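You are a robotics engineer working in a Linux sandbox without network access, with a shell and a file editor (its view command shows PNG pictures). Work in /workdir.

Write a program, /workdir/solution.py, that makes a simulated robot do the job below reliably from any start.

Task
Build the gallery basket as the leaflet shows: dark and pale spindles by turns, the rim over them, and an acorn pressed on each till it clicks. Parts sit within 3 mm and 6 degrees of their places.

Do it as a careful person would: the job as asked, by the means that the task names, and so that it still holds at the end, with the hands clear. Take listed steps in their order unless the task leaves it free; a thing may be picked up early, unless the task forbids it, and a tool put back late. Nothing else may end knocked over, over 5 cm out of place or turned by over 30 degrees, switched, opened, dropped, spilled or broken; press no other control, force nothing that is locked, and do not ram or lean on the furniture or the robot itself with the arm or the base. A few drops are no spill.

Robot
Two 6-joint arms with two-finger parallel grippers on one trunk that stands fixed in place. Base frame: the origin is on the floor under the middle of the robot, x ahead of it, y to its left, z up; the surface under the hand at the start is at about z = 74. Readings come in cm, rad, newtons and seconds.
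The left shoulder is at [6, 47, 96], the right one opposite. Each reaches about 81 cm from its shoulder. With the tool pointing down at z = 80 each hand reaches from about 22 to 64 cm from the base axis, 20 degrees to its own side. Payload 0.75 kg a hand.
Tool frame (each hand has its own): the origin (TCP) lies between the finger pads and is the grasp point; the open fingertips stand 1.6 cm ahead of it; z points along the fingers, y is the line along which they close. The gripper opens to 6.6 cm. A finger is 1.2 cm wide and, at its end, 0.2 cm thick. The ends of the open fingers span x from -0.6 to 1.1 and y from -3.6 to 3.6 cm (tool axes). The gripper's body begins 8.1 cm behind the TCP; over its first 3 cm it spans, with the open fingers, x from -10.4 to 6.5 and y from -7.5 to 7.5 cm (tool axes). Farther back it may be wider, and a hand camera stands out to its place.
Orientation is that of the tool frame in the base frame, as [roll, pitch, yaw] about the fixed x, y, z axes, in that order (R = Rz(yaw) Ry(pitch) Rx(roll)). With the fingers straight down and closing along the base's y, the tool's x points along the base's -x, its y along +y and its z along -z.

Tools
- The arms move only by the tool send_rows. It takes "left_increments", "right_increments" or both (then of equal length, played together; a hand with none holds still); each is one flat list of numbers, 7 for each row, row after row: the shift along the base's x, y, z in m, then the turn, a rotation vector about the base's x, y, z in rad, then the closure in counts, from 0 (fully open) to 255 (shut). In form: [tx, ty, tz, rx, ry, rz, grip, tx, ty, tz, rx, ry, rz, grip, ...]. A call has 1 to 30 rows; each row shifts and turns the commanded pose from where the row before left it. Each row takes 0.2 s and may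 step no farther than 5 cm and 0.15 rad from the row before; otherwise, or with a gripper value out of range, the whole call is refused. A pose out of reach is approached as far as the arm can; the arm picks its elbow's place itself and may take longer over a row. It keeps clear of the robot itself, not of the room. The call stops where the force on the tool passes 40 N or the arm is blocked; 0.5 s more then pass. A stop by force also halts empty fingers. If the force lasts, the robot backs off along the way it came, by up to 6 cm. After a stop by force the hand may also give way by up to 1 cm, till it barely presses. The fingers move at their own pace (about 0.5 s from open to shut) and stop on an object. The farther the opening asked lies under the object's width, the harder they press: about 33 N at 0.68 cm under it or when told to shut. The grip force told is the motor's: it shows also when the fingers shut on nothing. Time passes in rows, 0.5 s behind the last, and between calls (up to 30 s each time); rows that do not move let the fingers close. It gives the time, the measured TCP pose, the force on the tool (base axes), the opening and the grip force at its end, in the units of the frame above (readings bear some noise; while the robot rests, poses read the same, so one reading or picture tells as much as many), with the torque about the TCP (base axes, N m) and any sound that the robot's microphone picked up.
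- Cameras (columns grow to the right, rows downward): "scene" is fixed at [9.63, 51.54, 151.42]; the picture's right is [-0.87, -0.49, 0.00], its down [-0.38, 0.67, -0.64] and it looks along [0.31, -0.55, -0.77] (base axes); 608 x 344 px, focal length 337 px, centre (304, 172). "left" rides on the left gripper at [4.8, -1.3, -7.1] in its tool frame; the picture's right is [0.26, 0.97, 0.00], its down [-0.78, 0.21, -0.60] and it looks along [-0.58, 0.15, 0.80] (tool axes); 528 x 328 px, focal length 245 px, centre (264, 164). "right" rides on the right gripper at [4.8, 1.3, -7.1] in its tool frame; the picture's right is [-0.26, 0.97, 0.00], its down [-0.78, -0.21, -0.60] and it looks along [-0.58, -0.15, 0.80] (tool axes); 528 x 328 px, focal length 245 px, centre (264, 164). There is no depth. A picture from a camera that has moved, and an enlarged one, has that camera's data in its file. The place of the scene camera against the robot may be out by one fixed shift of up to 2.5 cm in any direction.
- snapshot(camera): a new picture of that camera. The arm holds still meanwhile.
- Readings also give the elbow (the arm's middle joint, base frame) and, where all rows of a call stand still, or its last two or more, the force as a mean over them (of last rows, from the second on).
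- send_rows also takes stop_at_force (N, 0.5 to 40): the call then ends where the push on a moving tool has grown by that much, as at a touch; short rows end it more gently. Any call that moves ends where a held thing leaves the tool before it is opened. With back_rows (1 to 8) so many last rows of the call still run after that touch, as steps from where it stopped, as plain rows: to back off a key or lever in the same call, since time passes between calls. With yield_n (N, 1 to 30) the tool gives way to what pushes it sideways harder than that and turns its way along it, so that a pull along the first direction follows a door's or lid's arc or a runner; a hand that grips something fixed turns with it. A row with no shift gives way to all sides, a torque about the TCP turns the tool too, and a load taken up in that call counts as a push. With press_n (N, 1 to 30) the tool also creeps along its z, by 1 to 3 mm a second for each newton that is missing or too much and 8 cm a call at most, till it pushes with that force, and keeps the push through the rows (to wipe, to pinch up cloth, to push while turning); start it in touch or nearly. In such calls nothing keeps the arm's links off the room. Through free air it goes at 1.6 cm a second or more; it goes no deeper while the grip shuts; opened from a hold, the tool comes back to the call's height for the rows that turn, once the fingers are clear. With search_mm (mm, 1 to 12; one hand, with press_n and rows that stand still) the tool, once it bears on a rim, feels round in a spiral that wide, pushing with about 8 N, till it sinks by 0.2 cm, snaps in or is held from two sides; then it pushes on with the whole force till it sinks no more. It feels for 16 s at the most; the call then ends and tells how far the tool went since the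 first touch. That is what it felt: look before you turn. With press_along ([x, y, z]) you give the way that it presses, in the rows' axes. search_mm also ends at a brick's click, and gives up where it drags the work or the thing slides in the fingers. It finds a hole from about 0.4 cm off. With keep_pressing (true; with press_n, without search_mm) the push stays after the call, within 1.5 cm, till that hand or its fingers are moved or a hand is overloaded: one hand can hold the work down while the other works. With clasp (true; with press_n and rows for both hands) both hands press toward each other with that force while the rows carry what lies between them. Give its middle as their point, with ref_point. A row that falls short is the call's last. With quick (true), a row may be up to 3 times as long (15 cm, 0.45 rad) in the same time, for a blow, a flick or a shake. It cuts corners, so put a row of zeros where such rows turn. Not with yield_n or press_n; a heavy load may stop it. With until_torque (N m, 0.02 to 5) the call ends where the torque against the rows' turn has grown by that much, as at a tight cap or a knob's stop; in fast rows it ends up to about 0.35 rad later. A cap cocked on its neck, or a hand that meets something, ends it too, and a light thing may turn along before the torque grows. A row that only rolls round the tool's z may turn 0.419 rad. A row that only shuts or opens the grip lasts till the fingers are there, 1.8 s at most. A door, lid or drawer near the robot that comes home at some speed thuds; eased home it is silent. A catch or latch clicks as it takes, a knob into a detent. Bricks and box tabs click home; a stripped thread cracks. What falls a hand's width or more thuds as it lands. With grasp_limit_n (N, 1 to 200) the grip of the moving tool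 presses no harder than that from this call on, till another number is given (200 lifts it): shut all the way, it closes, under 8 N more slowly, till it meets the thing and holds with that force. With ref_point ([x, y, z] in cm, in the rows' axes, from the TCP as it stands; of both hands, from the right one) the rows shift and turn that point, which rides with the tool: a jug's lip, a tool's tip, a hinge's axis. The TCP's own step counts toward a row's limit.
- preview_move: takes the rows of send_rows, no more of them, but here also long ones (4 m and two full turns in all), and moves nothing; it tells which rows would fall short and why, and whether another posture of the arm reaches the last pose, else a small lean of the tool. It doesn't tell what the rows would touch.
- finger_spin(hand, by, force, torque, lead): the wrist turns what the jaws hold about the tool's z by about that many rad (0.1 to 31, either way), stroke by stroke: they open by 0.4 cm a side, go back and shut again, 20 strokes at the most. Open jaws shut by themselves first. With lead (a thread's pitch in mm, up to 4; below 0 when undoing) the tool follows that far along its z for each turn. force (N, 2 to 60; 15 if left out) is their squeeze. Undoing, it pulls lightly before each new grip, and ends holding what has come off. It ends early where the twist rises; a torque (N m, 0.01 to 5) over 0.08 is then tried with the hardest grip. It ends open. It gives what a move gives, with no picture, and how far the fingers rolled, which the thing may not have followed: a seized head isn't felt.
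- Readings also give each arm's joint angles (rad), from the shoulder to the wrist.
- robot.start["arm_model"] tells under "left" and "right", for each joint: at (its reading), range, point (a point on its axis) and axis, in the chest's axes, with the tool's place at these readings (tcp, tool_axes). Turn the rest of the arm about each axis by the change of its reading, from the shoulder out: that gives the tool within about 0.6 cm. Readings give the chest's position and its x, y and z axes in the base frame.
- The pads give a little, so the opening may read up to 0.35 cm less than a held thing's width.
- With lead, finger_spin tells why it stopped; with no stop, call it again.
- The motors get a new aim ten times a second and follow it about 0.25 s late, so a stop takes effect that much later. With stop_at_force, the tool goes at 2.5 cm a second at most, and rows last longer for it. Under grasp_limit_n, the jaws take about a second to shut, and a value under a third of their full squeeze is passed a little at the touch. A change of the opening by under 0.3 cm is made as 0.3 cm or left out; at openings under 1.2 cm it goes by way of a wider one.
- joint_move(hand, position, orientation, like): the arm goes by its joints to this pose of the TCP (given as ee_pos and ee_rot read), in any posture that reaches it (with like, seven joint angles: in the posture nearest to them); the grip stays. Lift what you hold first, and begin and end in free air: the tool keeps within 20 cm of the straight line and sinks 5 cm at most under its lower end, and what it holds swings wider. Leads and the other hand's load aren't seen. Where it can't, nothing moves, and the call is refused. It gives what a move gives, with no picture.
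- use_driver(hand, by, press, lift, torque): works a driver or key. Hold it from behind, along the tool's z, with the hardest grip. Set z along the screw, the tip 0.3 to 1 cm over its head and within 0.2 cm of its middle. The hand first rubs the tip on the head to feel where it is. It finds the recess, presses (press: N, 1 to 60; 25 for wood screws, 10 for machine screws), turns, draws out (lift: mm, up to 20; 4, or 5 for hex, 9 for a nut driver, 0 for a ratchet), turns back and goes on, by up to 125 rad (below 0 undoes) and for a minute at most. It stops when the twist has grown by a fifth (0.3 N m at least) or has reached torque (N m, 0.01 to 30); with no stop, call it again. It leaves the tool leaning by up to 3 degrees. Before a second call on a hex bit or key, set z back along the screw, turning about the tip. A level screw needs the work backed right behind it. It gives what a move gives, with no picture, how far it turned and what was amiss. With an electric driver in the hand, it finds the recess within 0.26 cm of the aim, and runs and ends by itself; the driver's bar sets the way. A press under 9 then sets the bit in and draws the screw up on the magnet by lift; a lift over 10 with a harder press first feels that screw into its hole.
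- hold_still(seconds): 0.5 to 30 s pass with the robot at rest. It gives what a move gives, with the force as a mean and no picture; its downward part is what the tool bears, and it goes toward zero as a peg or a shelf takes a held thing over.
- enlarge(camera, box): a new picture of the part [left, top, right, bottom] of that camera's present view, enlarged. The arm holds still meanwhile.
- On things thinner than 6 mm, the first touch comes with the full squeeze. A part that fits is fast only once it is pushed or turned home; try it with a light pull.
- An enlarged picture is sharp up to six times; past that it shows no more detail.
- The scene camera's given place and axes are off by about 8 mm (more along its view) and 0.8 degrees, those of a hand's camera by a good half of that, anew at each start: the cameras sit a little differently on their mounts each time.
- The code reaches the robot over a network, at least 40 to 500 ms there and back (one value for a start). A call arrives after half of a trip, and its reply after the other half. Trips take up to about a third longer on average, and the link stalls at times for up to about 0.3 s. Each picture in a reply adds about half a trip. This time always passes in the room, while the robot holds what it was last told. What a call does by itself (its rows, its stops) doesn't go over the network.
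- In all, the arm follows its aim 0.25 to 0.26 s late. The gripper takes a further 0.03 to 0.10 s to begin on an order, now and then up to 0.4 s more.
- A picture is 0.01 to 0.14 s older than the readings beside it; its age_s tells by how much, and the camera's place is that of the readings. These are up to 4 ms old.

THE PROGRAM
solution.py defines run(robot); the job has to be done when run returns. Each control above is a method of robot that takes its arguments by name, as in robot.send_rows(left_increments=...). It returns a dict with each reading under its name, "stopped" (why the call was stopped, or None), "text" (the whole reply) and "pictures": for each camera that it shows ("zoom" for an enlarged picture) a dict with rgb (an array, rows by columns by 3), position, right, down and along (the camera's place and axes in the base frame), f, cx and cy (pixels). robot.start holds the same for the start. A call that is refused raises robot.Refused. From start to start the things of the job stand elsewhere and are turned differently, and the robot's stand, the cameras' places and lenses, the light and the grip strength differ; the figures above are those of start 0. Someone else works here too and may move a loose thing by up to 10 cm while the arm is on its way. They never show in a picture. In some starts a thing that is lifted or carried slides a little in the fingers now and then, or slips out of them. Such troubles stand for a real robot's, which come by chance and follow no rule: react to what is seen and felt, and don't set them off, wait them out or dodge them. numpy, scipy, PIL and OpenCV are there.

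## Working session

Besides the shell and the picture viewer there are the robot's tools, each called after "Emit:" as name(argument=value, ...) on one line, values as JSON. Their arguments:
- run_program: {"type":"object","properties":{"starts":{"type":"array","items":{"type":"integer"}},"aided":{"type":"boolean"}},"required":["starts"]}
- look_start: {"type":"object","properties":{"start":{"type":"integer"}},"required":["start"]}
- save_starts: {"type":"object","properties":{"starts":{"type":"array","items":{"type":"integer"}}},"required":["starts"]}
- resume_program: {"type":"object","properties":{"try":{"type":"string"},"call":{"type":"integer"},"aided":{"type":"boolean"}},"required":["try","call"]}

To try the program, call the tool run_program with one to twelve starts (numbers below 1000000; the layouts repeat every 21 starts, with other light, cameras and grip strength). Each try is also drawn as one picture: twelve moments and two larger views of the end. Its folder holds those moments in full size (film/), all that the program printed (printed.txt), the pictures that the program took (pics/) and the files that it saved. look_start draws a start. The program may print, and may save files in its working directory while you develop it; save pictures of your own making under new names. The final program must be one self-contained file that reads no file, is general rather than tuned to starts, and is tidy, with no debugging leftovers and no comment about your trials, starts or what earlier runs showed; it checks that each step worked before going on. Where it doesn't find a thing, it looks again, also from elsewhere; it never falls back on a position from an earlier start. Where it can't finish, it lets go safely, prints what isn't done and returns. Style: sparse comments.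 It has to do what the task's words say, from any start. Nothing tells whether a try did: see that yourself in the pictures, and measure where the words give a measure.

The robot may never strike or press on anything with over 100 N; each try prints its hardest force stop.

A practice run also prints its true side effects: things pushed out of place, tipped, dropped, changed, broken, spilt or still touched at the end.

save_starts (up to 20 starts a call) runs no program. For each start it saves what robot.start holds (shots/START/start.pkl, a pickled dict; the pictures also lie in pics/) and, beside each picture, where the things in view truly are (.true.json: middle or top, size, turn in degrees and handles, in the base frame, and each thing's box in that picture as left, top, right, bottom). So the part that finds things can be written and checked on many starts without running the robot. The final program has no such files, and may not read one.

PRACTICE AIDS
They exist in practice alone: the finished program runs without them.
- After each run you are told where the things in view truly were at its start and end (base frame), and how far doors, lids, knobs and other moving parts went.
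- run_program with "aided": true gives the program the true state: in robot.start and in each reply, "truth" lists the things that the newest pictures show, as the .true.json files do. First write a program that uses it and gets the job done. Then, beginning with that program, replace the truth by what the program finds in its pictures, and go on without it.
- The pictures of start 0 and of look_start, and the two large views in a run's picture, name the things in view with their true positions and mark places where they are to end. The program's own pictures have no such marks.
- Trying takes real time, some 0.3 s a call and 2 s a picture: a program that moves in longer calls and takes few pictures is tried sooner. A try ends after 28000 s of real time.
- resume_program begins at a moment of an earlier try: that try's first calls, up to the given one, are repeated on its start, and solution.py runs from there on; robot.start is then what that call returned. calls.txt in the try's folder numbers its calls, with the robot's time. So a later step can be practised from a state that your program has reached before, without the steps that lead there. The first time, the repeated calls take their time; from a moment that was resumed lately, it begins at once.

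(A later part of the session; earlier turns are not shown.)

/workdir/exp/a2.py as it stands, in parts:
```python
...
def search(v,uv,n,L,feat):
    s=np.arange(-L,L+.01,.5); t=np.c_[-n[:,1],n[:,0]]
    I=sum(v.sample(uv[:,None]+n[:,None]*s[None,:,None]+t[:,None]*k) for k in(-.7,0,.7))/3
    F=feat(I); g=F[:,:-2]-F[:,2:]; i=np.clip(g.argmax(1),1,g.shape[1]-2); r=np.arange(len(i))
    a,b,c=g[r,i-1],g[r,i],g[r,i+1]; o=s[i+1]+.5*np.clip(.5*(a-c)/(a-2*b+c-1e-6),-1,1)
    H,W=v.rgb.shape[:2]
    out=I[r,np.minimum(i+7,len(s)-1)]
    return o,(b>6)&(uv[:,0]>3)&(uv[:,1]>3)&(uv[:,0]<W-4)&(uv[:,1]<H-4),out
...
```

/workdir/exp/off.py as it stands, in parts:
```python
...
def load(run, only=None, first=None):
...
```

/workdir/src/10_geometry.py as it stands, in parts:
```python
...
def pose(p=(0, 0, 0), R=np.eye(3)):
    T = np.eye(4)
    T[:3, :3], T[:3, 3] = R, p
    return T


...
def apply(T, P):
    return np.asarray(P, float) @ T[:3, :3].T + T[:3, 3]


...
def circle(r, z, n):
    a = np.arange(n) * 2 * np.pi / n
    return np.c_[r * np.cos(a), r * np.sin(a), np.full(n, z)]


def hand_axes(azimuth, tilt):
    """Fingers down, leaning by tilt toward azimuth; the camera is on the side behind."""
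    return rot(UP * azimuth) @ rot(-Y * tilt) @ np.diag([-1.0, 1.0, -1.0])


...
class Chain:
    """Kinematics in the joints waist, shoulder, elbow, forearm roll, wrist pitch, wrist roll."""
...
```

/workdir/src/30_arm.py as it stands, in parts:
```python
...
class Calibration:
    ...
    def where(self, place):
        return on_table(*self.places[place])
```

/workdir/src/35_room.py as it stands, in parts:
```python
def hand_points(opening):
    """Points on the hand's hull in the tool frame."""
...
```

```bash
cd /workdir; cat exp/n2.py; cat runs/024_start4/log.txt | head -80
```

```text
def run(robot):
    import re
    robot = Recorder(robot)
    job = Job(robot)
    arm = job.right
    job.park(job.left); job.park(arm)
    first = True
    def probe(w0, dw, R):
        nonlocal first
        here = arm.chain.fk(arm.aim)
        T0 = pose(np.array(w0, float) + arm.chain.hand * R[:, 2], R)
        d = between(here, T0)
        rows = [[*(d[:3] / 100), *d[3:], 0]] + [[*(np.array(dw) / 100), 0, 0, 0, 0]] * 28
        try: r = robot.preview_move(right_increments=[float(v) for row in rows for v in row])
        except robot.Refused as e: log('refused', e); return
        if first: log(r['text'], list(r)); first = False
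        m = re.search(r'row (\d+): ([^;)]*)', r['text'])
        if m:
            k = int(m.group(1)) - 1; w = np.array(w0) + k * np.array(dw)
            log('wrist', w, 'z', R[:, 2], 'x', R[:, 0], 'row', k, m.group(2))
        else: log('free', w0, dw, r['text'][:100])
    for az, tilt in ((0.8, 0.0), (0.3, 0.8), (0.3 + np.pi, -0.8), (1.2, 0.8)):
        R = hand_axes(az, tilt)
        for y in (-8, -20):
            for z in (88, 92, 95, 97):
                probe((36, y, z), (-1, 0, 0), R)
            probe((10, y, 108), (0, 0, -0.7), R)
[3] right hand would fall short: row 13, 14, 15, 16, 17, 18, 19, 20, 21, 22, 23, 24, 25, 26, 27, 28, 29 (row 13: the arm would meet the robot's body; short by 0.5 cm and 0.0 rad; no clear posture reaches the last pose from here) ['stopped', 'text', 'right hand would fall short', 'pictures']
[3] wrist [24 -8 88] z [ 0.  0. -1.] x [-0.7  -0.72  0.  ] row 12 the arm would meet the robot's body
[4] wrist [24 -8 92] z [ 0.  0. -1.] x [-0.7  -0.72  0.  ] row 12 the arm would meet the robot's body
[5] wrist [24 -8 95] z [ 0.  0. -1.] x [-0.7  -0.72  0.  ] row 12 the arm would meet the robot's body
[6] wrist [23 -8 97] z [ 0.  0. -1.] x [-0.7  -0.72  0.  ] row 13 the arm would meet the robot's body
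[7] wrist [ 10.   -8.  103.8] z [ 0.  0. -1.] x [-0.7  -0.72  0.  ] row 6 the arm would meet the robot's body
[8] wrist [ 24 -20  88] z [ 0.  0. -1.] x [-0.7  -0.72  0.  ] row 12 the arm would meet the robot's body
[9] wrist [ 24 -20  92] z [ 0.  0. -1.] x [-0.7  -0.72  0.  ] row 12 the arm would meet the robot's body
[10] wrist [ 23 -20  95] z [ 0.  0. -1.] x [-0.7  -0.72  0.  ] row 13 the arm would meet the robot's body
[11] wrist [ 23 -20  97] z [ 0.  0. -1.] x [-0.7  -0.72  0.  ] row 13 the arm would meet the robot's body
[12] wrist [ 10.  -20.  103.8] z [ 0.  0. -1.] x [-0.7  -0.72  0.  ] row 6 the arm would meet the robot's body
[13] wrist [17 -8 88] z [ 0.69  0.21 -0.7 ] x [-0.67 -0.21 -0.72] row 19 the arm would meet the robot's body
[14] wrist [14 -8 92] z [ 0.69  0.21 -0.7 ] x [-0.67 -0.21 -0.72] row 22 the arm would meet the robot's body
[15] wrist [14 -8 95] z [ 0.69  0.21 -0.7 ] x [-0.67 -0.21 -0.72] row 22 the arm would meet the robot's body
[16] free (36, -8, 97) (-1, 0, 0) every row is in reach
[17] wrist [10.  -8.  95.4] z [ 0.69  0.21 -0.7 ] x [-0.67 -0.21 -0.72] row 18 the arm would meet the robot's body
[18] wrist [ 17 -20  88] z [ 0.69  0.21 -0.7 ] x [-0.67 -0.21 -0.72] row 19 the arm would meet the robot's body
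[19] wrist [ 14 -20  92] z [ 0.69  0.21 -0.7 ] x [-0.67 -0.21 -0.72] row 22 the arm would meet the robot's body
[20] wrist [ 14 -20  95] z [ 0.69  0.21 -0.7 ] x [-0.67 -0.21 -0.72] row 22 the arm would meet the robot's body
[21] free (36, -20, 97) (-1, 0, 0) every row is in reach
[22] wrist [ 10.  -20.   95.4] z [ 0.69  0.21 -0.7 ] x [-0.67 -0.21 -0.72] row 18 the arm would meet the robot's body
[23] wrist [36 -8 88] z [ 0.69  0.21 -0.7 ] x [0.67 0.21 0.72] row 0 joint 6 at its end (1 is at the shoulder
[24] wrist [36 -8 92] z [ 0.69  0.21 -0.7 ] x [0.67 0.21 0.72] row 0 joint 6 at its end (1 is at the shoulder
[25] wrist [36 -8 95] z [ 0.69  0.21 -0.7 ] x [0.67 0.21 0.72] row 0 joint 6 at its end (1 is at the shoulder
[26] wrist [36 -8 97] z [ 0.69  0.21 -0.7 ] x [0.67 0.21 0.72] row 0 joint 6 at its end (1 is at the shoulder
[27] wrist [ 10.  -8. 108.] z [ 0.69  0.21 -0.7 ] x [0.67 0.21 0.72] row 0 joint 6 at its end (1 is at the shoulder
[28] wrist [ 36 -20  88] z [ 0.69  0.21 -0.7 ] x [0.67 0.21 0.72] row 0 joint 4 at its end (1 is at the shoulder
[29] wrist [ 36 -20  92] z [ 0.69  0.21 -0.7 ] x [0.67 0.21 0.72] row 0 the arm can't take that pose from this posture
[30] wrist [ 36 -20  95] z [ 0.69  0.21 -0.7 ] x [0.67 0.21 0.72] row 0 joint 6 at its end (1 is at the shoulder
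[31] wrist [ 36 -20  97] z [ 0.69  0.21 -0.7 ] x [0.67 0.21 0.72] row 0 joint 6 at its end (1 is at the shoulder
[32] wrist [ 10. -20. 108.] z [ 0.69  0.21 -0.7 ] x [0.67 0.21 0.72] row 0 joint 6 at its end (1 is at the shoulder
[33] wrist [22 -8 88] z [ 0.26  0.67 -0.7 ] x [-0.25 -0.65 -0.72] row 14 the arm would meet the robot's body
[34] wrist [22 -8 92] z [ 0.26  0.67 -0.7 ] x [-0.25 -0.65 -0.72] row 14 the arm would meet the robot's body
[35] wrist [20 -8 95] z [ 0.26  0.67 -0.7 ] x [-0.25 -0.65 -0.72] row 16 joint 4, 6 at its end (1 is at the shoulder
[36] wrist [22 -8 97] z [ 0.26  0.67 -0.7 ] x [-0.25 -0.65 -0.72] row 14 the arm can't take that pose from this posture
[37] wrist [10.  -8.  98.2] z [ 0.26  0.67 -0.7 ] x [-0.25 -0.65 -0.72] row 14 the arm would meet the robot's body
[38] wrist [ 22 -20  88] z [ 0.26  0.67 -0.7 ] x [-0.25 -0.65 -0.72] row 14 the arm would meet the robot's body
[39] wrist [ 21 -20  92] z [ 0.26  0.67 -0.7 ] x [-0.25 -0.65 -0.72] row 15 the arm would meet the robot's body
[40] wrist [ 19 -20  95] z [ 0.26  0.67 -0.7 ] x [-0.25 -0.65 -0.72] row 17 the arm would meet the robot's body
[41] wrist [ 17 -20  97] z [ 0.26  0.67 -0.7 ] x [-0.25 -0.65 -0.72] row 19 the arm would meet the robot's body
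[42] wrist [ 10.  -20.   98.2] z [ 0.26  0.67 -0.7 ] x [-0.25 -0.65 -0.72] row 14 the arm would meet the robot's body
```

```bash
cd /workdir; grep -n -E "plan|hover|lower|missed|entered|seated|in hand|basket" runs/023_start4/log.txt | head -120
```

```text
7:[64] plan acorn [ 42.24 -13.35  74.96] [ 0.07 -1.    0.01] cost 0.84 ('right', array([-0.06,  0.77, -0.63]), array([ 40., -26.,  74.]))
19:[81]   in hand [0.01 0.07 0.09 0.03 0.06 0.01] shares [0.82] 83
21:[83]    lower [-0.3  -0.14 -0.06] lag 0.00 F [ 9.1  6.7 -4.6]
25:[88] plan acorn [34.66 -1.16 74.95] [ 0.94 -0.35  0.02] cost 1.38 ('right', array([-0.59,  0.22, -0.78]), array([ 36., -20.,  74.]))
36:[104]   in hand [-0.18  0.15  0.1  -0.01  0.01  0.  ] shares [0.65 0.67 0.67 0.57 0.65 0.41 0.54 0.4  0.44] 63
39:[107]    lower [ 0.05 -0.08 -0.  ] lag 0.10 F [-3.6 -5.5  5.5]
44:[116]    lower [-0.15  0.2   1.52] lag 0.00 F [-3.4  3.7  2.2]
45:[117]    lower [-0.09  0.09  1.06] lag 0.00 F [-0.5  1.2  3.1]
46:[118]    lower [-0.22  0.12  0.53] lag 0.00 F [-4.7  6.3  4.3]
47:[119]    lower [-0.09 -0.01  0.53] lag 0.45 F [-6.7  8.9  8.6]
57:[158] plan dark [ 60.  -21.5  74.9] [0. 0. 1.] cost 0.10 ('right', array([ 0.19,  0.07, -0.98]), array([32.29,  4.97, 74.7 ]))
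71:[177]   basket [ 0.02 -0.06 -0.02 -0.   -0.    0.  ] share 0.87 n 180 doubt 0.052
72:[178]   in hand [-0.04  0.18 -0.16 -0.01 -0.01  0.  ] shares [0.84] 195
78:[183]   hover [0.06 0.02 0.42]
79:[184]    lower [0.01 0.01 0.71] lag 0.04 F [ 0.6 -0.5  5.2]
80:[185]    lower [0.2  0.36 0.67] lag 0.45 F [ 4.4  7.9 10.3]
81:[186]    lower [0.27 0.49 0.65] lag 0.88 F [ 1.5  1.8 10.7]
82:[187]   missed
87:[192]   hover [0.04 0.   0.44]
88:[193]    lower [ 0.   -0.06  0.69] lag 0.00 F [ 7.  12.2 -1.2]
89:[194]    lower [0.08 0.1  0.67] lag 0.43 F [ 7.4 12.2  2.3]
90:[195]    lower [0.19 0.31 0.66] lag 0.87 F [ 5.4 11.2  3.2]
91:[196]   missed
92:[198]   basket [-0.    0.01  0.01 -0.   -0.    0.  ] share 0.85 n 176 doubt 0.051
93:[199]   in hand [ 0.89 -0.05 -0.36  0.01  0.1  -0.  ] shares [0.8] 194
99:[204]   hover [ 0.05 -0.03  0.43]
100:[205]    lower [-0.03 -0.1   0.77] lag 0.09 F [ 5.1 11.2  0.3]
101:[206]    lower [0.13 0.1  0.77] lag 0.54 F [ 4.6 10.2  1.8]
102:[207]   missed
105:[210]   hover [-0.01 -0.05  0.53]
106:[211]    lower [-0.02 -0.03  0.76] lag 0.00 F [1.7 1.3 2.9]
107:[212]    lower [0.13 0.15 0.75] lag 0.44 F [1.1 0.6 6.7]
108:[213]    lower [0.24 0.39 0.73] lag 0.87 F [ 1.   2.1 10.3]
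109:[214]   missed
110:[216]   basket [-0.02 -0.02 -0.02 -0.   -0.    0.  ] share 0.81 n 158 doubt 0.068
111:[220]   basket [ 0.    0.03 -0.02  0.   -0.   -0.  ] share 0.89 n 172 doubt 0.029
112:[224]   in hand [ 0.61  0.03 -0.3  -0.    0.07 -0.  ] shares [0.84] 198
116:[227]   hover [0.02 0.02 0.22]
117:[228]    lower [0.07 0.05 0.84] lag 0.36 F [ 5.  10.5 -0.1]
118:[229]    lower [0.17 0.24 0.84] lag 0.81 F [4.5 8.7 1.5]
119:[230]   missed
123:[234]   hover [-0.01  0.08  0.43]
124:[235]    lower [0.1  0.25 0.79] lag 0.11 F [-2.3 -2.6  4.9]
125:[236]    lower [0.25 0.48 0.8 ] lag 0.56 F [0.9 1.1 8.6]
126:[237]   missed
127:[239]   basket [ 0.04 -0.03 -0.03 -0.   -0.    0.  ] share 0.86 n 152 doubt 0.116
128:[243]   basket [-0.03 -0.01 -0.    0.   -0.    0.  ] share 0.89 n 170 doubt 0.030
129:[247]   in hand [ 0.56  0.01 -0.22 -0.    0.08 -0.  ] shares [0.88] 210
137:[254]   hover [ 0.06 -0.06  0.54]
138:[255]    lower [-0.01 -0.18  0.76] lag 0.00 F [ 5.5  9.9 -1.7]
139:[256]    lower [ 0.02 -0.07  0.76] lag 0.45 F [4.1 9.  0.9]
140:[257]    lower [0.16 0.14 0.76] lag 0.90 F [3.7 7.8 4.1]
141:[258]   missed
145:[262]   hover [ 0.   -0.01  0.4 ]
146:[263]    lower [ 0.05 -0.02  0.76] lag 0.11 F [-0.3 -1.4  7.2]
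147:[264]    lower [0.19 0.26 0.71] lag 0.51 F [ 0.  -0.2  9.2]
148:[265]   missed
149:[267]   basket [ 0.04 -0.03 -0.03 -0.   -0.    0.  ] share 0.83 n 147 doubt 0.123
150:[271]   basket [ 0.05  0.02 -0.02  0.   -0.   -0.  ] share 0.89 n 171 doubt 0.032
151:[275]   in hand [ 0.51 -0.01 -0.31  0.    0.07 -0.  ] shares [0.86] 196
157:[280]   hover [ 0.06 -0.    0.39]
158:[281]    lower [ 0.05 -0.04  0.78] lag 0.15 F [ 4.7  9.5 -1.2]
159:[282]    lower [0.12 0.09 0.8 ] lag 0.62 F [3.9 8.1 1.6]
160:[283]   missed
168:[291]   hover [-0.08  0.03  0.3 ]
169:[292]    lower [-0.03  0.05  0.68] lag 0.13 F [-0.8  0.3  5.2]
170:[293]    lower [-0.04  0.09  0.26] lag 0.16 F [1.1 2.4 2.5]
171:[294]    lower [-0.12 -0.04 -0.24] lag 0.02 F [-1.  -1.   4.1]
172:[294]   entered 9
173:[295]    lower [-0.05  0.12  0.11] lag 0.21 F [-0.4  1.2  8.4]
174:[296]    lower [0.12 0.34 0.1 ] lag 0.41 F [-1.4 -0.4  8.4]
175:[297]    lower [0.18 0.44 0.09] lag 0.60 F [-4.  -7.9 11.3]
176:[298]   seated 0.08549162095769702
178:[300] plan dark [ 60.25 -16.51  74.9 ] [0. 0. 1.] cost 0.21 ('right', array([ 0.34,  0.19, -0.92]), array([43.29,  4.6 , 74.72]))
189:[318]   basket [-0.02 -0.17 -0.01 -0.    0.    0.  ] share 0.78 n 36 doubt 0.420
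190:[320]   basket [-0.   -0.16 -0.02  0.   -0.01  0.01] share 0.85 n 170 doubt 0.031
191:[322]   in hand [ 0.05  0.17 -0.16 -0.   -0.   -0.  ] shares [0.87] 206
197:[327]   hover [-0.06 -0.06  0.45]
198:[328]    lower [-0.18 -0.07  0.61] lag 0.00 F [-4.8 -7.4  1.6]
199:[329]    lower [-0.16 -0.07  0.24] lag 0.08 F [1.5 1.2 3.5]
200:[330]    lower [-0.18 -0.07 -0.11] lag 0.07 F [1.1 2.  3.4]
201:[330]   entered 0
202:[331]    lower [-0.07  0.07  0.05] lag 0.15 F [4.1 5.4 8.7]
203:[331]   seated 0.049063117977269144
205:[333] plan dark [ 60.51 -11.51  74.9 ] [0. 0. 1.] cost 0.25 ('right', array([ 0.34,  0.19, -0.92]), array([42.99, -6.43, 74.7 ]))
214:[349]   basket [-0.01  0.    0.03  0.   -0.   -0.  ] share 0.80 n 185 doubt 0.083
215:[351]   basket [ 0.03  0.03 -0.01  0.   -0.   -0.  ] share 0.86 n 202 doubt 0.032
216:[353]   in hand [-0.05  0.16 -0.09 -0.   -0.01  0.  ] shares [0.86] 210
219:[355]   hover [0.02 0.01 0.51]
220:[356]    lower [0.24 0.29 0.91] lag 0.15 F [0.4 1.2 3.7]
221:[357]    lower [0.4  0.38 0.82] lag 0.52 F [-2.1 -0.1  7.2]
222:[358]   missed
226:[362]   hover [0.09 0.   0.42]
227:[363]    lower [0.05 0.12 0.72] lag 0.05 F [ 6.6  7.6 -1. ]
228:[364]    lower [0.07 0.13 0.39] lag 0.17 F [ 6.6  6.5 -2.7]
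229:[365]    lower [ 0.04  0.07 -0.14] lag 0.09 F [ 6.4  7.  -1.9]
230:[365]   entered 1
231:[366]    lower [0.14 0.16 0.14] lag 0.24 F [5.5 7.1 1.2]
232:[367]    lower [0.27 0.31 0.14] lag 0.49 F [5.1 5.5 2.6]
233:[368]    lower [0.4  0.43 0.15] lag 0.74 F [6.  5.7 2. ]
234:[369]   seated 0.15453564653296326
236:[371] plan dark [60.76 -6.52 74.9 ] [0. 0. 1.] cost 0.53 ('right', array([ 0.37,  0.31, -0.88]), array([32.06, -6.18, 74.66]))
248:[390]   basket [-0.01 -0.13  0.02  0.01 -0.01 -0.  ] share 0.85 n 228 doubt 0.039
249:[391]   in hand [ 0.04  0.17 -0.1  -0.   -0.01  0.  ] shares [0.87] 201
255:[396]   hover [-0.01  0.    0.34]
256:[397]    lower [ 0.13 -0.03  0.79] lag 0.20 F [-1.7 -2.6  7.7]
257:[398]    lower [0.19 0.12 0.78] lag 0.64 F [-2.2 -3.5 11.7]
258:[399]   missed
262:[403]   hover [-0.04 -0.08  0.55]
263:[404]    lower [-0.   -0.09  0.84] lag 0.04 F [ 4.1  7.8 -3.6]
264:[405]    lower [0.1  0.04 0.8 ] lag 0.45 F [ 2.9  5.  -2.2]
265:[406]    lower [0.2  0.18 0.84] lag 0.94 F [2.8 3.9 4.3]
266:[407]   missed
267:[409]   basket [-0.05  0.02  0.03  0.01 -0.01  0.  ] share 0.87 n 265 doubt 0.038
268:[410]   in hand [ 0.42 -0.01 -0.27  0.    0.06 -0.  ] shares [0.89] 202
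276:[417]   hover [-0.04 -0.    0.43]
277:[418]    lower [-0.05 -0.07  0.66] lag 0.00 F [-1.7 -1.   4.4]
278:[419]    lower [-0.04 -0.02  0.27] lag 0.07 F [-0.1  2.3  3.5]
279:[420]    lower [-0.04 -0.03 -0.09] lag 0.08 F [0.2 2.3 4.2]
280:[420]   entered 2
```

```bash
cd /workdir; ls shots/4 shots/4/pics; python3 -c "
import json,glob
for f in sorted(glob.glob('shots/4/pics/*scene*.true.json')):
    d=json.load(open(f))
    for t in (d if isinstance(d,list) else d.get('things',d)): print(t)
"; ls runs | tr '\n' ' '; cat exp/rp.py
```

```text
shots/4:
pics
start.pkl

shots/4/pics:
000_left.json
000_left.png
000_left.true.json
000_right.json
000_right.png
000_right.true.json
000_scene.json
000_scene.png
000_scene.true.json
{'name': 'basket dish', 'centre': [49.0, 6.5, 74.9], 'size': [18.4, 18.4, 1.8], 'yaw': -90.0, 'tilt': 0, 'foot_top_z': [74.0, 75.8], 'box': [282, 158, 349, 220]}
{'name': 'walnut spindle', 'centre': [60.7, -7.1, 79.6], 'size': [1.6, 1.6, 9.5], 'yaw': 87.0, 'tilt': 0, 'foot_top_z': [74.9, 84.4], 'box': [379, 174, 388, 192]}
{'name': 'maple spindle', 'centre': [57.1, 35.9, 79.6], 'size': [1.6, 1.6, 9.5], 'yaw': 114.0, 'tilt': 0, 'foot_top_z': [74.9, 84.4], 'box': [258, 90, 265, 111]}
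{'name': 'walnut spindle', 'centre': [60.4, -12.1, 79.6], 'size': [1.6, 1.6, 9.5], 'yaw': 87.0, 'tilt': 0, 'foot_top_z': [74.9, 84.4], 'box': [392, 187, 402, 205]}
{'name': 'maple spindle', 'centre': [59.1, 31.3, 79.6], 'size': [1.6, 1.6, 9.5], 'yaw': 114.0, 'tilt': 0, 'foot_top_z': [74.9, 84.4], 'box': [274, 95, 280, 116]}
{'name': 'walnut spindle', 'centre': [60.2, -17.1, 79.6], 'size': [1.6, 1.6, 9.5], 'yaw': 87.0, 'tilt': 0, 'foot_top_z': [74.9, 84.4], 'box': [407, 200, 418, 217]}
{'name': 'maple spindle', 'centre': [61.1, 26.7, 79.6], 'size': [1.6, 1.6, 9.5], 'yaw': 114.0, 'tilt': 0, 'foot_top_z': [74.9, 84.4], 'box': [290, 100, 296, 121]}
{'name': 'walnut spindle', 'centre': [59.9, -22.1, 79.6], 'size': [1.6, 1.6, 9.5], 'yaw': 87.0, 'tilt': 0, 'foot_top_z': [74.9, 84.4], 'box': [421, 213, 434, 230]}
{'name': 'maple spindle', 'centre': [63.1, 22.1, 79.6], 'size': [1.6, 1.6, 9.5], 'yaw': 114.0, 'tilt': 0, 'foot_top_z': [74.9, 84.4], 'box': [306, 105, 312, 125]}
{'name': 'basket rim', 'centre': [41.3, 33.4, 74.6], 'size': [17.9, 17.9, 1.2], 'yaw': 106.0, 'tilt': 0, 'foot_top_z': [74.0, 75.2], 'box': [197, 122, 260, 177]}
{'name': 'acorn finial', 'centre': [73.0, -24.0, 74.9], 'size': [1.8, 1.8, 2.4], 'yaw': -78.0, 'tilt': 90, 'foot_top_z': [74.0, 75.8], 'box': [453, 196, 462, 204]}
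{'name': 'acorn finial', 'centre': [64.2, 8.9, 74.9], 'size': [1.8, 1.8, 2.4], 'yaw': 175.0, 'tilt': 90, 'foot_top_z': [74.0, 75.8], 'box': [342, 145, 350, 153]}
{'name': 'acorn finial', 'centre': [32.1, 14.6, 74.9], 'size': [1.8, 1.8, 2.4], 'yaw': -136.0, 'tilt': 90, 'foot_top_z': [74.0, 75.8], 'box': [247, 205, 254, 214]}
{'name': 'acorn finial', 'centre': [45.2, 18.8, 74.9], 'size': [1.8, 1.8, 2.4], 'yaw': 145.0, 'tilt': 90, 'foot_top_z': [74.0, 75.8], 'box': [270, 166, 279, 173]}
{'name': 'acorn finial', 'centre': [27.2, 14.6, 74.9], 'size': [1.8, 1.8, 2.4], 'yaw': -171.0, 'tilt': 90, 'foot_top_z': [74.0, 75.8], 'box': [233, 218, 242, 227]}
{'name': 'acorn finial', 'centre': [35.5, -1.7, 74.9], 'size': [1.8, 1.8, 2.4], 'yaw': -21.0, 'tilt': 90, 'foot_top_z': [74.0, 75.8], 'box': [297, 238, 307, 247]}
002_start1 003_start5 004_start5 005_start5 006_start5 007_start26 007_start5 008_start5 009_start5 010_start0 010_start1 010_start2 011_start0 011_start1 011_start10 011_start2 011_start3 011_start4 011_start6 011_start7 011_start8 011_start9 012_start2 012_start7 013_start7 014_start7 015_start7 016_start7 017_start10 017_start4 017_start7 018_start10 018_start4 018_start7 019_start10 020_start10 021_start10 022_start10 023_start10 023_start2 023_start4 023_start7 024_start4 """rp.py RUN CHECKPOINT LO HI [cols scale]: replay from a checkpoint, draw the fits on pictures LO..HI"""
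import sys, glob, pickle, traceback, re, os
os.chdir('/workdir/tmp')
run = '/workdir/runs/' + sys.argv[1].replace('s', '_start'); ck, lo, hi = map(int, sys.argv[2:5])
cols, scale = (int(sys.argv[5]), float(sys.argv[6])) if len(sys.argv) > 6 else (4, 0.7)
exec(compile(''.join(open(f).read() for f in sorted(glob.glob('/workdir/src/*.py')) + ['/workdir/exp/dev.py']), 'src', 'exec'))
start, rec, base = pickle.load(open(run + '/rec.pkl', 'rb'))
class End(BaseException): pass
class Replay:
    Refused = KeyError
    def __init__(s): s.start, s.i, s.last = start, ck - base, None
    def __getattr__(s, name):
        def call(**kw):
            if name in ('snapshot', 'enlarge'):
                while s.i < len(rec) and not rec[s.i][2]['pictures']: s.i += 1
            if s.i >= len(rec) or s.i + base >= hi: raise End
            r = dict(rec[s.i][2])
            if r['pictures'] and name not in ('snapshot', 'enlarge'): return s.last
            s.i += 1
            if r['pictures']:
                p = dict(list(r['pictures'].values())[0]); p['rgb'] = cv2.imdecode(p['rgb'], 1); r['pictures'] = {'zoom': p, kw['camera']: p}
            else: s.last = r
            return r
        return call
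robot = Replay()
def log(*a):
    if robot.i + base >= lo: print('[%d]' % (robot.i + base), *a)
best = {}
_init = Fit.__init__
def init(self, views, model, T, *a, **k):
    _init(self, views, model, T, *a, **k); c = robot.i + base
    key = (c, model.__name__)
    if c >= lo and (key not in best or self.share >= best[key][0]): best[key] = (self.share, views[0], model, self.T.copy())
Fit.__init__ = init
path = [p for p in [run + '/ck_%d.pkl' % ck] + glob.glob('/workdir/runs/*_start%s/ck_%d.pkl' % (run.split('start')[-1], ck)) if os.path.exists(p)]
if ck:
    u = _Unpick(open(path[0], 'rb')); u.robot = robot; job = u.load()
try:
    if not ck: job = Job(robot); job.begin()
    while job.step(): pass
except End: pass
except Exception: print(traceback.format_exc()[-600:])
ims = []
for (c, name), (share, v, model, T) in best.items():
    im = cv2.resize(np.uint8(255 * (v.rgb / 255.) ** 0.7), None, fx=scale, fy=scale, interpolation=cv2.INTER_AREA if scale < 1 else cv2.INTER_CUBIC)
    for P, N, kind in model(apply(inv(T), v.eye), 4.0 / v.scale(T[:3, 3])):
        P, N = apply(T, P), N @ T[:3, :3].T; seen = v.sees(P, border=4.0); P, N = P[seen], N[seen]
        if not len(P): continue
        off, found = seek_edges(v, v.project(P), unit((N @ v.T[:3, :3])[:, :2]), kind, 2.5)
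        for (x, y), o, f in zip((v.project(P) + 0.5) * scale - 0.5, off, found):
            cv2.circle(im, (int(round(x)), int(round(y))), 1 if scale >= 0.7 else 0, (255, 0, 255) if not f else (0, 255, 0) if abs(o) < 1.2 else (255, 255, 0), -1)
    cv2.putText(im, '%d %.2f' % (c, share), (2, 12), 0, 0.45, (255, 255, 0)); ims.append(im[..., ::-1])
if ims:
    ims += [np.zeros_like(ims[0])] * (-len(ims) % cols)
    cv2.imwrite('/workdir/tmp/a.png', np.vstack([np.hstack(ims[k:k + cols]) for k in range(0, len(ims), cols)]))
```

```bash
cd /workdir; cat > exp/pk.py <<'E'
import re,sys,glob
import numpy as np
rows=[]
for f in sys.argv[1:]:
    L=open(f).read().split('\n')
    cur=None; kind=None; tz=None; k=0
    for l in L:
        if ' plan ' in l:
            kind=l.split()[2]; m=re.search(r"\('(\w+)', array\(\[([^\]]*)\]\), array\(\[([^\]]*)",l); tz=m.groups() if m else None; print(f[5:18],kind,tz)
        if 'hover' in l: cur=[]
        elif 'lower' in l and cur is not None:
            cur.append(np.array(re.search(r'lower \[([^\]]*)\]',l).group(1).split(),float))
        elif ('missed' in l or 'entered' in l) and cur is not None:
            print('    ',l.split()[0],'IN  ' if 'entered' in l else 'miss',' '.join('(%5.2f %5.2f %5.2f)'%tuple(c) for c in cur)); cur=None
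E
python3 exp/pk.py runs/023_start4/log.txt runs/023_start10/log.txt | grep -v acorn
```

```text
023_start4/lo dark ('right', ' 0.19,  0.07, -0.98', '32.29,  4.97, 74.7 ')
     [187] miss ( 0.01  0.01  0.71) ( 0.20  0.36  0.67) ( 0.27  0.49  0.65)
     [196] miss ( 0.00 -0.06  0.69) ( 0.08  0.10  0.67) ( 0.19  0.31  0.66)
     [207] miss (-0.03 -0.10  0.77) ( 0.13  0.10  0.77)
     [214] miss (-0.02 -0.03  0.76) ( 0.13  0.15  0.75) ( 0.24  0.39  0.73)
     [230] miss ( 0.07  0.05  0.84) ( 0.17  0.24  0.84)
     [237] miss ( 0.10  0.25  0.79) ( 0.25  0.48  0.80)
     [258] miss (-0.01 -0.18  0.76) ( 0.02 -0.07  0.76) ( 0.16  0.14  0.76)
     [265] miss ( 0.05 -0.02  0.76) ( 0.19  0.26  0.71)
     [283] miss ( 0.05 -0.04  0.78) ( 0.12  0.09  0.80)
     [294] IN   (-0.03  0.05  0.68) (-0.04  0.09  0.26) (-0.12 -0.04 -0.24)
023_start4/lo dark ('right', ' 0.34,  0.19, -0.92', '43.29,  4.6 , 74.72')
     [330] IN   (-0.18 -0.07  0.61) (-0.16 -0.07  0.24) (-0.18 -0.07 -0.11)
023_start4/lo dark ('right', ' 0.34,  0.19, -0.92', '42.99, -6.43, 74.7 ')
     [358] miss ( 0.24  0.29  0.91) ( 0.40  0.38  0.82)
     [365] IN   ( 0.05  0.12  0.72) ( 0.07  0.13  0.39) ( 0.04  0.07 -0.14)
023_start4/lo dark ('right', ' 0.37,  0.31, -0.88', '32.06, -6.18, 74.66')
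     [399] miss ( 0.13 -0.03  0.79) ( 0.19  0.12  0.78)
     [407] miss (-0.00 -0.09  0.84) ( 0.10  0.04  0.80) ( 0.20  0.18  0.84)
     [420] IN   (-0.05 -0.07  0.66) (-0.04 -0.02  0.27) (-0.04 -0.03 -0.09)
023_start4/lo pale ('left', ' 0.37, -0.13, -0.92', '37.41, -8.68, 74.68')
     [459] miss ( 0.03 -0.16  0.96) ( 0.04 -0.18  0.68) ( 0.17 -0.44  0.62)
     [470] miss (-0.05  0.11  0.72) ( 0.03 -0.01  0.72)
     [487] IN   (-0.07 -0.05  0.58) (-0.06  0.03 -0.01)
023_start4/lo pale ('left', ' 0.09, -0.03, -1.  ', '29.9 , -0.7 , 74.65')
     [517] IN   ( 0.06 -0.05  0.58) ( 0.10 -0.11 -0.04)
023_start4/lo pale ('left', ' 0.1 , -0.02, -1.  ', '37.82,  6.92, 74.67')
     [545] IN   (-0.09  0.07  0.47) (-0.19  0.24 -0.17)
023_start4/lo pale ('left', ' 0.29, -0.05, -0.96', '45.43, -0.99, 74.69')
     [575] IN   (-0.19  0.16  0.22) (-0.23  0.21 -0.04)
023_start4/lo rim ('left', ' 0.,  0., -1.', '37.69, -0.83, 82.16')
     [607] IN   ( 0.02  0.06  0.62) (-0.06  0.13 -0.17)
023_start10/l dark ('right', ' 0.23,  0.19, -0.96', '36.14,  6.63, 74.7 ')
     [227] miss ( 0.07  0.19  0.72) ( 0.19  0.38  0.70)
     [237] miss ( 0.15  0.36  1.00) ( 0.21  0.48  0.73)
     [250] miss ( 0.01  0.12  0.72) ( 0.15  0.35  0.70)
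     [256] IN   ( 0.00 -0.02  0.67) (-0.00  0.06  0.36) (-0.06  0.05 -0.14)
023_start10/l dark ('right', ' 0.15,  0.13, -0.98', '46.69, -4.76, 74.68')
     [283] IN   (-0.06 -0.09  0.52) (-0.10 -0.15 -0.04)
023_start10/l dark ('right', ' 0.,  0., -1.', '35.7 , -4.39, 74.67')
     [313] miss ( 0.24  0.25  0.70) ( 0.38  0.43  0.70)
     [321] IN   (-0.06 -0.05  0.80) ( 0.06  0.08  0.60) ( 0.08  0.15  0.27) ( 0.05  0.17 -0.15)
023_start10/l dark ('right', ' 0.42,  0.24, -0.88', '47.07,  6.17, 74.73')
     [362] miss (-0.04  0.17  0.71) ( 0.04  0.29  0.53) ( 0.13  0.42  0.53)
     [368] IN   ( 0.04  0.15  1.13) ( 0.05  0.15  0.43) ( 0.05  0.07 -0.06)
023_start10/l pale ('left', ' 0.19, -0.07, -0.98', '33.59,  1.22, 74.73')
     [399] IN   ( 0.14 -0.02  0.73) ( 0.11 -0.09  0.56) ( 0.07 -0.05 -0.17)
023_start10/l pale ('left', ' 0.19, -0.07, -0.98', '41.63,  8.6 , 74.62')
     [430] IN   ( 0.06  0.01  0.60) ( 0.28 -0.23  0.53) ( 0.17 -0.09 -0.29)
023_start10/l pale ('left', ' 0.37, -0.13, -0.92', '40.9 , -6.82, 74.73')
     [468] IN   ( 0.03 -0.02  0.56) ( 0.02 -0.05  0.19) (-0.09  0.10 -0.42)
023_start10/l pale ('left', ' 0.29, -0.05, -0.96', '49.04,  0.57, 74.76')
     [499] miss ( 0.04 -0.19  0.81) ( 0.02 -0.20  0.56) ( 0.23 -0.40  0.52)
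     [506] miss ( 0.00 -0.05  0.96) ( 0.04 -0.07  0.64) ( 0.17 -0.21  0.64)
     [514] IN   (-0.02  0.08  0.49) (-0.13  0.16 -0.14)
023_start10/l rim ('left', ' 0.,  0., -1.', '41.31,  1.01, 82.16')
```

```bash
cd /workdir; cat exp/off.py | head -50; cat > tmp/b1.py <<'E'
import pickle,glob
exec(''.join(open(f).read() for f in sorted(glob.glob('/workdir/src/*.py'))))
st=pickle.load(open('/workdir/shots/4/start.pkl','rb'))
ch=Chain(st,'right'); print(ch.hand,ch.upper,ch.fore,ch.limits)
D=[(0.8,0,24.5,88),(0.8,0,24.5,92),(0.8,0,24,95),(0.8,0,23.5,97),(0.8,0,10,104.15),(0.3,.8,17.5,88),(0.3,.8,14.5,92),(0.3,.8,14.5,95),(0.3,.8,10,95.75),(1.2,.8,22.5,88),(1.2,.8,22,92),(1.2,.8,19.5,95),(1.2,.8,10,98.55)]
H=hand_points(6.6)
H2=np.vstack([H,circle(3.0,-ch.hand,10)])
res=[]
for bx in np.arange(8,22,.25):
  for bz in np.arange(70,96,.25):
    c=[]
    for az,t,x,z in D:
        R=hand_axes(az,t); P=apply(pose(np.array([x,0,z])+ch.hand*R[:,2],R),H)
        a,b=P[:,0]-bx,P[:,2]-bz
        c.append(np.where(np.minimum(a,b)>0,np.hypot(a,b),np.maximum(a,b)).min())
    res.append((np.std(c),bx,bz,np.round(c,1)))
res.sort(key=lambda r:r[0])
for r in res[:6]: print(r)
E
python3 tmp/b1.py
```

```text
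import glob, pickle, sys, os, json
_src = ''.join(open(f).read() for f in sorted(glob.glob('/workdir/src/*.py')))
exec(compile(_src, 'src', 'exec'))
np.set_printoptions(precision=2, suppress=True, linewidth=220)
def log(*a): print(*a)
class Fake:
    def __init__(self, start): self.start = start
def load(run, only=None, first=None):
    d = pickle.load(open(run + '/rec.pkl', 'rb')); start, rec = d[:2]; base = d[2] if len(d) > 2 else 0
    if 'arm_model' not in start or len(start.get('pictures', {})) < 3:
        s = run.split('_start')[-1].rstrip('/')
        for r in sorted(glob.glob('/workdir/runs/*_start' + s + '/rec.pkl'))[::-1]:
            st = pickle.load(open(r, 'rb'))[0]
            if 'arm_model' in st and len(st.get('pictures', {})) == 3: start = st; break
    arms = {s: Arm(Fake(start), s) for s in ('left', 'right')}
    if os.path.exists(run + '/errors.pkl'):
        for a, e in zip(arms.values(), pickle.load(open(run + '/errors.pkl', 'rb'))): a.errors = e
    views = []
    for i, (name, kw, r) in enumerate(rec):
        for s, a in arms.items():
            if s + '_ee_pos' in r:
                a.reply = r; a.q = a.chain.ik(read_pose(r, s), a.q)
        if name in ('snapshot', 'enlarge') and kw['camera'] != 'scene' and (only is None or i + 1 + base in only):
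            a = arms[kw['camera']]
            p = dict(list(r['pictures'].values())[0]); p['rgb'] = cv2.imdecode(p['rgb'], 1)
            q = a.chain.ik(camera_pose(p) @ inv(a.mount), a.q)
            v = View(p, a.camera(q)[0], a.tool(q), a.opening); v.arm, v.q, v.call, v.zoom = a, q, i + 1 + base, name == 'enlarge'
            views.append(v)
            if not v.zoom:
                tone = tones(v.rgb[::4, ::4]).reshape(-1, 3); table = tone[likeness('table', tone) > 0.9]
                if len(table) > 1000: a.casts.append(np.median(table, 0) - TABLE_TONE)
    for v in views: v.cast = np.median(v.arm.casts or [np.zeros(3)], 0)
    return start, rec, arms, views
def save(name, rgb): cv2.imwrite('/workdir/tmp/' + name, np.clip(rgb, 0, 255).astype(np.uint8)[..., ::-1])
def grid_of(ims, cols):
    h = max(i.shape[0] for i in ims); w = max(i.shape[1] for i in ims)
    out = np.zeros((h * ((len(ims) + cols - 1) // cols), w * cols, 3), np.float32)
    for k, im in enumerate(ims): out[k // cols * h:k // cols * h + im.shape[0], k % cols * w:k % cols * w + im.shape[1]] = im
    return out
def draw(view, P, colour=(255, 255, 0), im=None, k=1, r=1):
    if im is None: im = cv2.resize(view.rgb, None, fx=k, fy=k, interpolation=cv2.INTER_CUBIC)
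    for u, v in (view.project(P) + 0.5) * k - 0.5:
        if abs(u) < 5000 and abs(v) < 5000: cv2.circle(im, (int(round(u)), int(round(v))), r - 1, colour, -1)
    return im
19.97404315605631 30.58142573524001 29.995649684579256 [[-3.05433     3.05433   ]
 [-1.6193196   1.4175504 ]
 [-0.16104197  2.91073803]
 [-3.05433     3.05433   ]
 [-1.8326      2.19911   ]
 [-3.05433     3.05433   ]]
(np.float64(0.2790043630931969), np.float64(17.0), np.float64(82.75), array([ 0.3,  0.3,  0.3,  0.5, -0.2,  1. ,  0.1,  0.1,  0. ,  0.1,  0.4,
        0.4,  0.2]))
(np.float64(0.2790043630931969), np.float64(17.25), np.float64(83.0), array([ 0.1,  0.1,  0. ,  0.3, -0.4,  0.8, -0.2, -0.2, -0.2, -0.1,  0.1,
        0.2, -0.1]))
(np.float64(0.2790043630931969), np.float64(17.5), np.float64(83.25), array([-0.2, -0.2, -0.2,  0. , -0.7,  0.5, -0.4, -0.4, -0.5, -0.4, -0.1,
       -0.1, -0.3]))
(np.float64(0.2790043630931969), np.float64(17.75), np.float64(83.5), array([-0.4, -0.4, -0.5, -0.2, -0.9,  0.3, -0.7, -0.7, -0.7, -0.6, -0.4,
       -0.3, -0.6]))
(np.float64(0.2790043630931969), np.float64(18.0), np.float64(83.75), array([-0.7, -0.7, -0.7, -0.5, -1.2,  0. , -0.9, -0.9, -1. , -0.9, -0.6,
       -0.6, -0.8]))
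(np.float64(0.2790043630931969), np.float64(18.25), np.float64(84.0), array([-0.9, -0.9, -1. , -0.7, -1.4, -0.2, -1.2, -1.2, -1.2, -1.1, -0.9,
       -0.8, -1.1]))
```

View /workdir/start0/pics/000_scene.png

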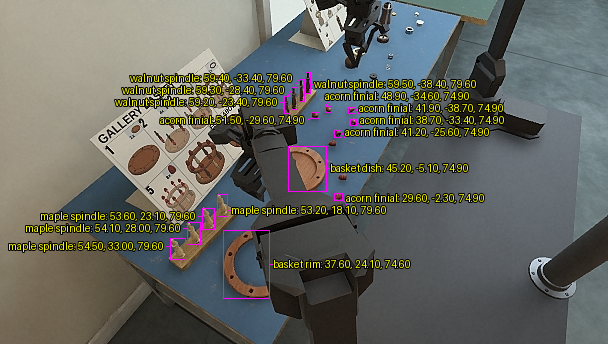

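```bash
cd /workdir; cat > tmp/b2.py <<'E'
import pickle,sys,numpy as np
np.set_printoptions(precision=2,suppress=True,linewidth=200)
for run in sys.argv[1:]:
    st,rec,base=pickle.load(open(run+'/rec.pkl','rb'))
    hit=[i for i,(n,k,r) in enumerate(rec) if any('reach' in kk or 'short' in kk for kk in r)]
    print(run,hit)
    for i in range(hit[0]-1,min(hit[0]+5,len(rec))):
        n,k,r=rec[i]
        if n!='send_rows': print(i,n); continue
        s='left' if 'left_increments' in k else 'right'
        rows=np.array(k[s+'_increments']).reshape(-1,7)
        print(i,s,rows[:,:3].sum(0)*100,r[s+'_ee_pos'],{kk:v for kk,v in r.items() if 'reach' in kk or 'short' in kk})
E
python3 tmp/b2.py runs/023_start7 runs/023_start2 runs/023_start4; python3 - <<'E'
import pickle,collections,glob
c=collections.Counter()
for f in glob.glob('/workdir/runs/02[0-3]*/rec.pkl'):
    for n,k,r in pickle.load(open(f,'rb'))[1]:
        c.update(r.keys())
print(c)
E
```

```text
runs/023_start7 [144]
143 right [0. 0. 0.] [26.41, -13.39, 86.13] {}
144 right [-1.75  0.73 -4.67] [27.64, -13.61, 82.23] {'right hand out of reach, approached as far as the arm can': "row 18 (row 18: the arm would meet the robot's body; short by 1.0 cm and 0.07 rad)"}
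145 enlarge
runs/023_start2 [65, 66, 68]
64 right [0. 0. 0.] [30.31, -1.33, 85.74] {}
65 right [-0.24 -0.49 -3.56] [33.1, -1.81, 82.32] {'right hand out of reach, approached as far as the arm can': "row 29 (row 29: the arm would meet the robot's body; short by 1.1 cm and 0.122 rad)"}
66 right [-0.39 -0.09 -0.16] [33.06, -1.82, 82.3] {'right hand out of reach, approached as far as the arm can': "row 1 (row 1: the arm would meet the robot's body; short by 0.4 cm and 0.035 rad)"}
67 enlarge
68 right [-4.1  -2.13 -6.12] [33.05, -1.85, 82.31] {'right hand out of reach, approached as far as the arm can': "row 1 (row 1: the arm would meet the robot's body; short by 2.9 cm and 0.087 rad)"}
runs/023_start4 [641, 643]
640 left [0. 0. 0.] [26.54, 13.85, 86.87] {}
641 left [-2.01  0.67 -7.9 ] [26.69, 16.28, 81.81] {'left hand out of reach, approached as far as the arm can': "row 15 (row 15: the arm would meet the robot's body; short by 0.4 cm and 0.087 rad)"}
642 enlarge
643 left [-3.63 -1.34 -4.55] [26.67, 16.3, 81.78] {'left hand out of reach, approached as far as the arm can': "row 1 (row 1: the arm would meet the robot's body; short by 1.2 cm and 0.087 rad)"}
Counter({'stopped': 1533, 'text': 1533, 'pictures': 1533, 'time': 1242, 'left_ee_pos': 1242, 'left_ee_rot': 1242, 'left_wrist_force': 1242, 'left_torque': 1242, 'left_grip_width': 1242, 'left_grasp_force': 1242, 'left_joint angles': 1242, 'left_elbow': 1242, 'right_ee_pos': 1242, 'right_ee_rot': 1242, 'right_wrist_force': 1242, 'right_torque': 1242, 'right_grip_width': 1242, 'right_grasp_force': 1242, 'right_joint angles': 1242, 'right_elbow': 1242, 'chest position': 1242, 'chest axes': 1242, "right joints allow a turn about the tool's z of": 671, "left joints allow a turn about the tool's z of": 552, 'left_mean force': 137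, 'right_mean force': 137, 'taken': 100, '1.64 times; it has an f, cx and cy of its own': 9, '1.65 times; it has an f, cx and cy of its own': 7, '1.87 times; it has an f, cx and cy of its own': 6, '1.66 times; it has an f, cx and cy of its own': 6, '1.63 times; it has an f, cx and cy of its own': 5, '2.29 times; it has an f, cx and cy of its own': 5, '1.73 times; it has an f, cx and cy of its own': 5, '2.26 times; it has an f, cx and cy of its own': 4, 'right hand out of reach, approached as far as the arm can': 4, '1.57 times; it has an f, cx and cy of its own': 4, '1.74 times; it has an f, cx and cy of its own': 3, '2.28 times; it has an f, cx and cy of its own': 3, '1.58 times; it has an f, cx and cy of its own': 3, '1.91 times; it has an f, cx and cy of its own': 3, '3.38 times; it has an f, cx and cy of its own': 3, '1.55 times; it has an f, cx and cy of its own': 3, '1.86 times; it has an f, cx and cy of its own': 3, '1.62 times; it has an f, cx and cy of its own': 3, '1.48 times; it has an f, cx and cy of its own': 3, '2.09 times; it has an f, cx and cy of its own': 3, '1.75 times; it has an f, cx and cy of its own': 3, '1.67 times; it has an f, cx and cy of its own': 2, '1.51 times; it has an f, cx and cy of its own': 2, '1.90 times; it has an f, cx and cy of its own': 2, '1.50 times; it has an f, cx and cy of its own': 2, '3.28 times; it has an f, cx and cy of its own': 2, '1.92 times; it has an f, cx and cy of its own': 2, '1.79 times; it has an f, cx and cy of its own': 2, '1.80 times; it has an f, cx and cy of its own': 2, '1.61 times; it has an f, cx and cy of its own': 2, '1.85 times; it has an f, cx and cy of its own': 2, '1.68 times; it has an f, cx and cy of its own': 2, '3.31 times; it has an f, cx and cy of its own': 2, '2.71 times; it has an f, cx and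 cy of its own': 2, '1.84 times; it has an f, cx and cy of its own': 2, '2.42 times; it has an f, cx and cy of its own': 2, '2.12 times; it has an f, cx and cy of its own': 2, '2.23 times; it has an f, cx and cy of its own': 2, '2.78 times; it has an f, cx and cy of its own': 2, '2.60 times; it has an f, cx and cy of its own': 2, '1.54 times; it has an f, cx and cy of its own': 2, '3.03 times; it has an f, cx and cy of its own': 2, '2.88 times; it has an f, cx and cy of its own': 2, '2.31 times; it has an f, cx and cy of its own': 2, '1.53 times; it has an f, cx and cy of its own': 2, '1.81 times; it has an f, cx and cy of its own': 2, '2.64 times; it has an f, cx and cy of its own': 2, '1.52 times; it has an f, cx and cy of its own': 2, 'left hand out of reach, approached as far as the arm can': 2, '1.49 times; it has an f, cx and cy of its own': 1, '2.50 times; it has an f, cx and cy of its own': 1, '2.24 times; it has an f, cx and cy of its own': 1, '3.32 times; it has an f, cx and cy of its own': 1, '2.62 times; it has an f, cx and cy of its own': 1, '1.93 times; it has an f, cx and cy of its own': 1, '3.34 times; it has an f, cx and cy of its own': 1, '2.53 times; it has an f, cx and cy of its own': 1, '1.42 times; it has an f, cx and cy of its own': 1, '1.21 times; it has an f, cx and cy of its own': 1, '2.04 times; it has an f, cx and cy of its own': 1, '2.20 times; it has an f, cx and cy of its own': 1, '1.46 times; it has an f, cx and cy of its own': 1, '1.44 times; it has an f, cx and cy of its own': 1, '1.47 times; it has an f, cx and cy of its own': 1, '3.30 times; it has an f, cx and cy of its own': 1, '2.13 times; it has an f, cx and cy of its own': 1, '1.88 times; it has an f, cx and cy of its own': 1, '1.72 times; it has an f, cx and cy of its own': 1, '2.02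 times; it has an f, cx and cy of its own': 1, '1.83 times; it has an f, cx and cy of its own': 1, '1.56 times; it has an f, cx and cy of its own': 1, '1.60 times; it has an f, cx and cy of its own': 1, '2.76 times; it has an f, cx and cy of its own': 1, '2.10 times; it has an f, cx and cy of its own': 1, '2.82 times; it has an f, cx and cy of its own': 1, '2.33 times; it has an f, cx and cy of its own': 1, '2.68 times; it has an f, cx and cy of its own': 1, '1.98 times; it has an f, cx and cy of its own': 1, '2.01 times; it has an f, cx and cy of its own': 1, '2.92 times; it has an f, cx and cy of its own': 1, '2.54 times; it has an f, cx and cy of its own': 1, '2.56 times; it has an f, cx and cy of its own': 1, '1.71 times; it has an f, cx and cy of its own': 1, '3.00 times; it has an f, cx and cy of its own': 1, '1.41 times; it has an f, cx and cy of its own': 1, '1.22 times; it has an f, cx and cy of its own': 1, '1.69 times; it has an f, cx and cy of its own': 1, '3.43 times; it has an f, cx and cy of its own': 1, '2.08 times; it has an f, cx and cy of its own': 1, '1.70 times; it has an f, cx and cy of its own': 1, '1.95 times; it has an f, cx and cy of its own': 1, '2.27 times; it has an f, cx and cy of its own': 1, '2.41 times; it has an f, cx and cy of its own': 1, '1.76 times; it has an f, cx and cy of its own': 1, '2.79 times; it has an f, cx and cy of its own': 1, '2.47 times; it has an f, cx and cy of its own': 1, '2.39 times; it has an f, cx and cy of its own': 1, '2.75 times; it has an f, cx and cy of its own': 1, '2.61 times; it has an f, cx and cy of its own': 1, '1.37 times; it has an f, cx and cy of its own': 1, '3.45 times; it has an f, cx and cy of its own': 1, '2.15 times; it has an f, cx and cy of its own': 1})
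```

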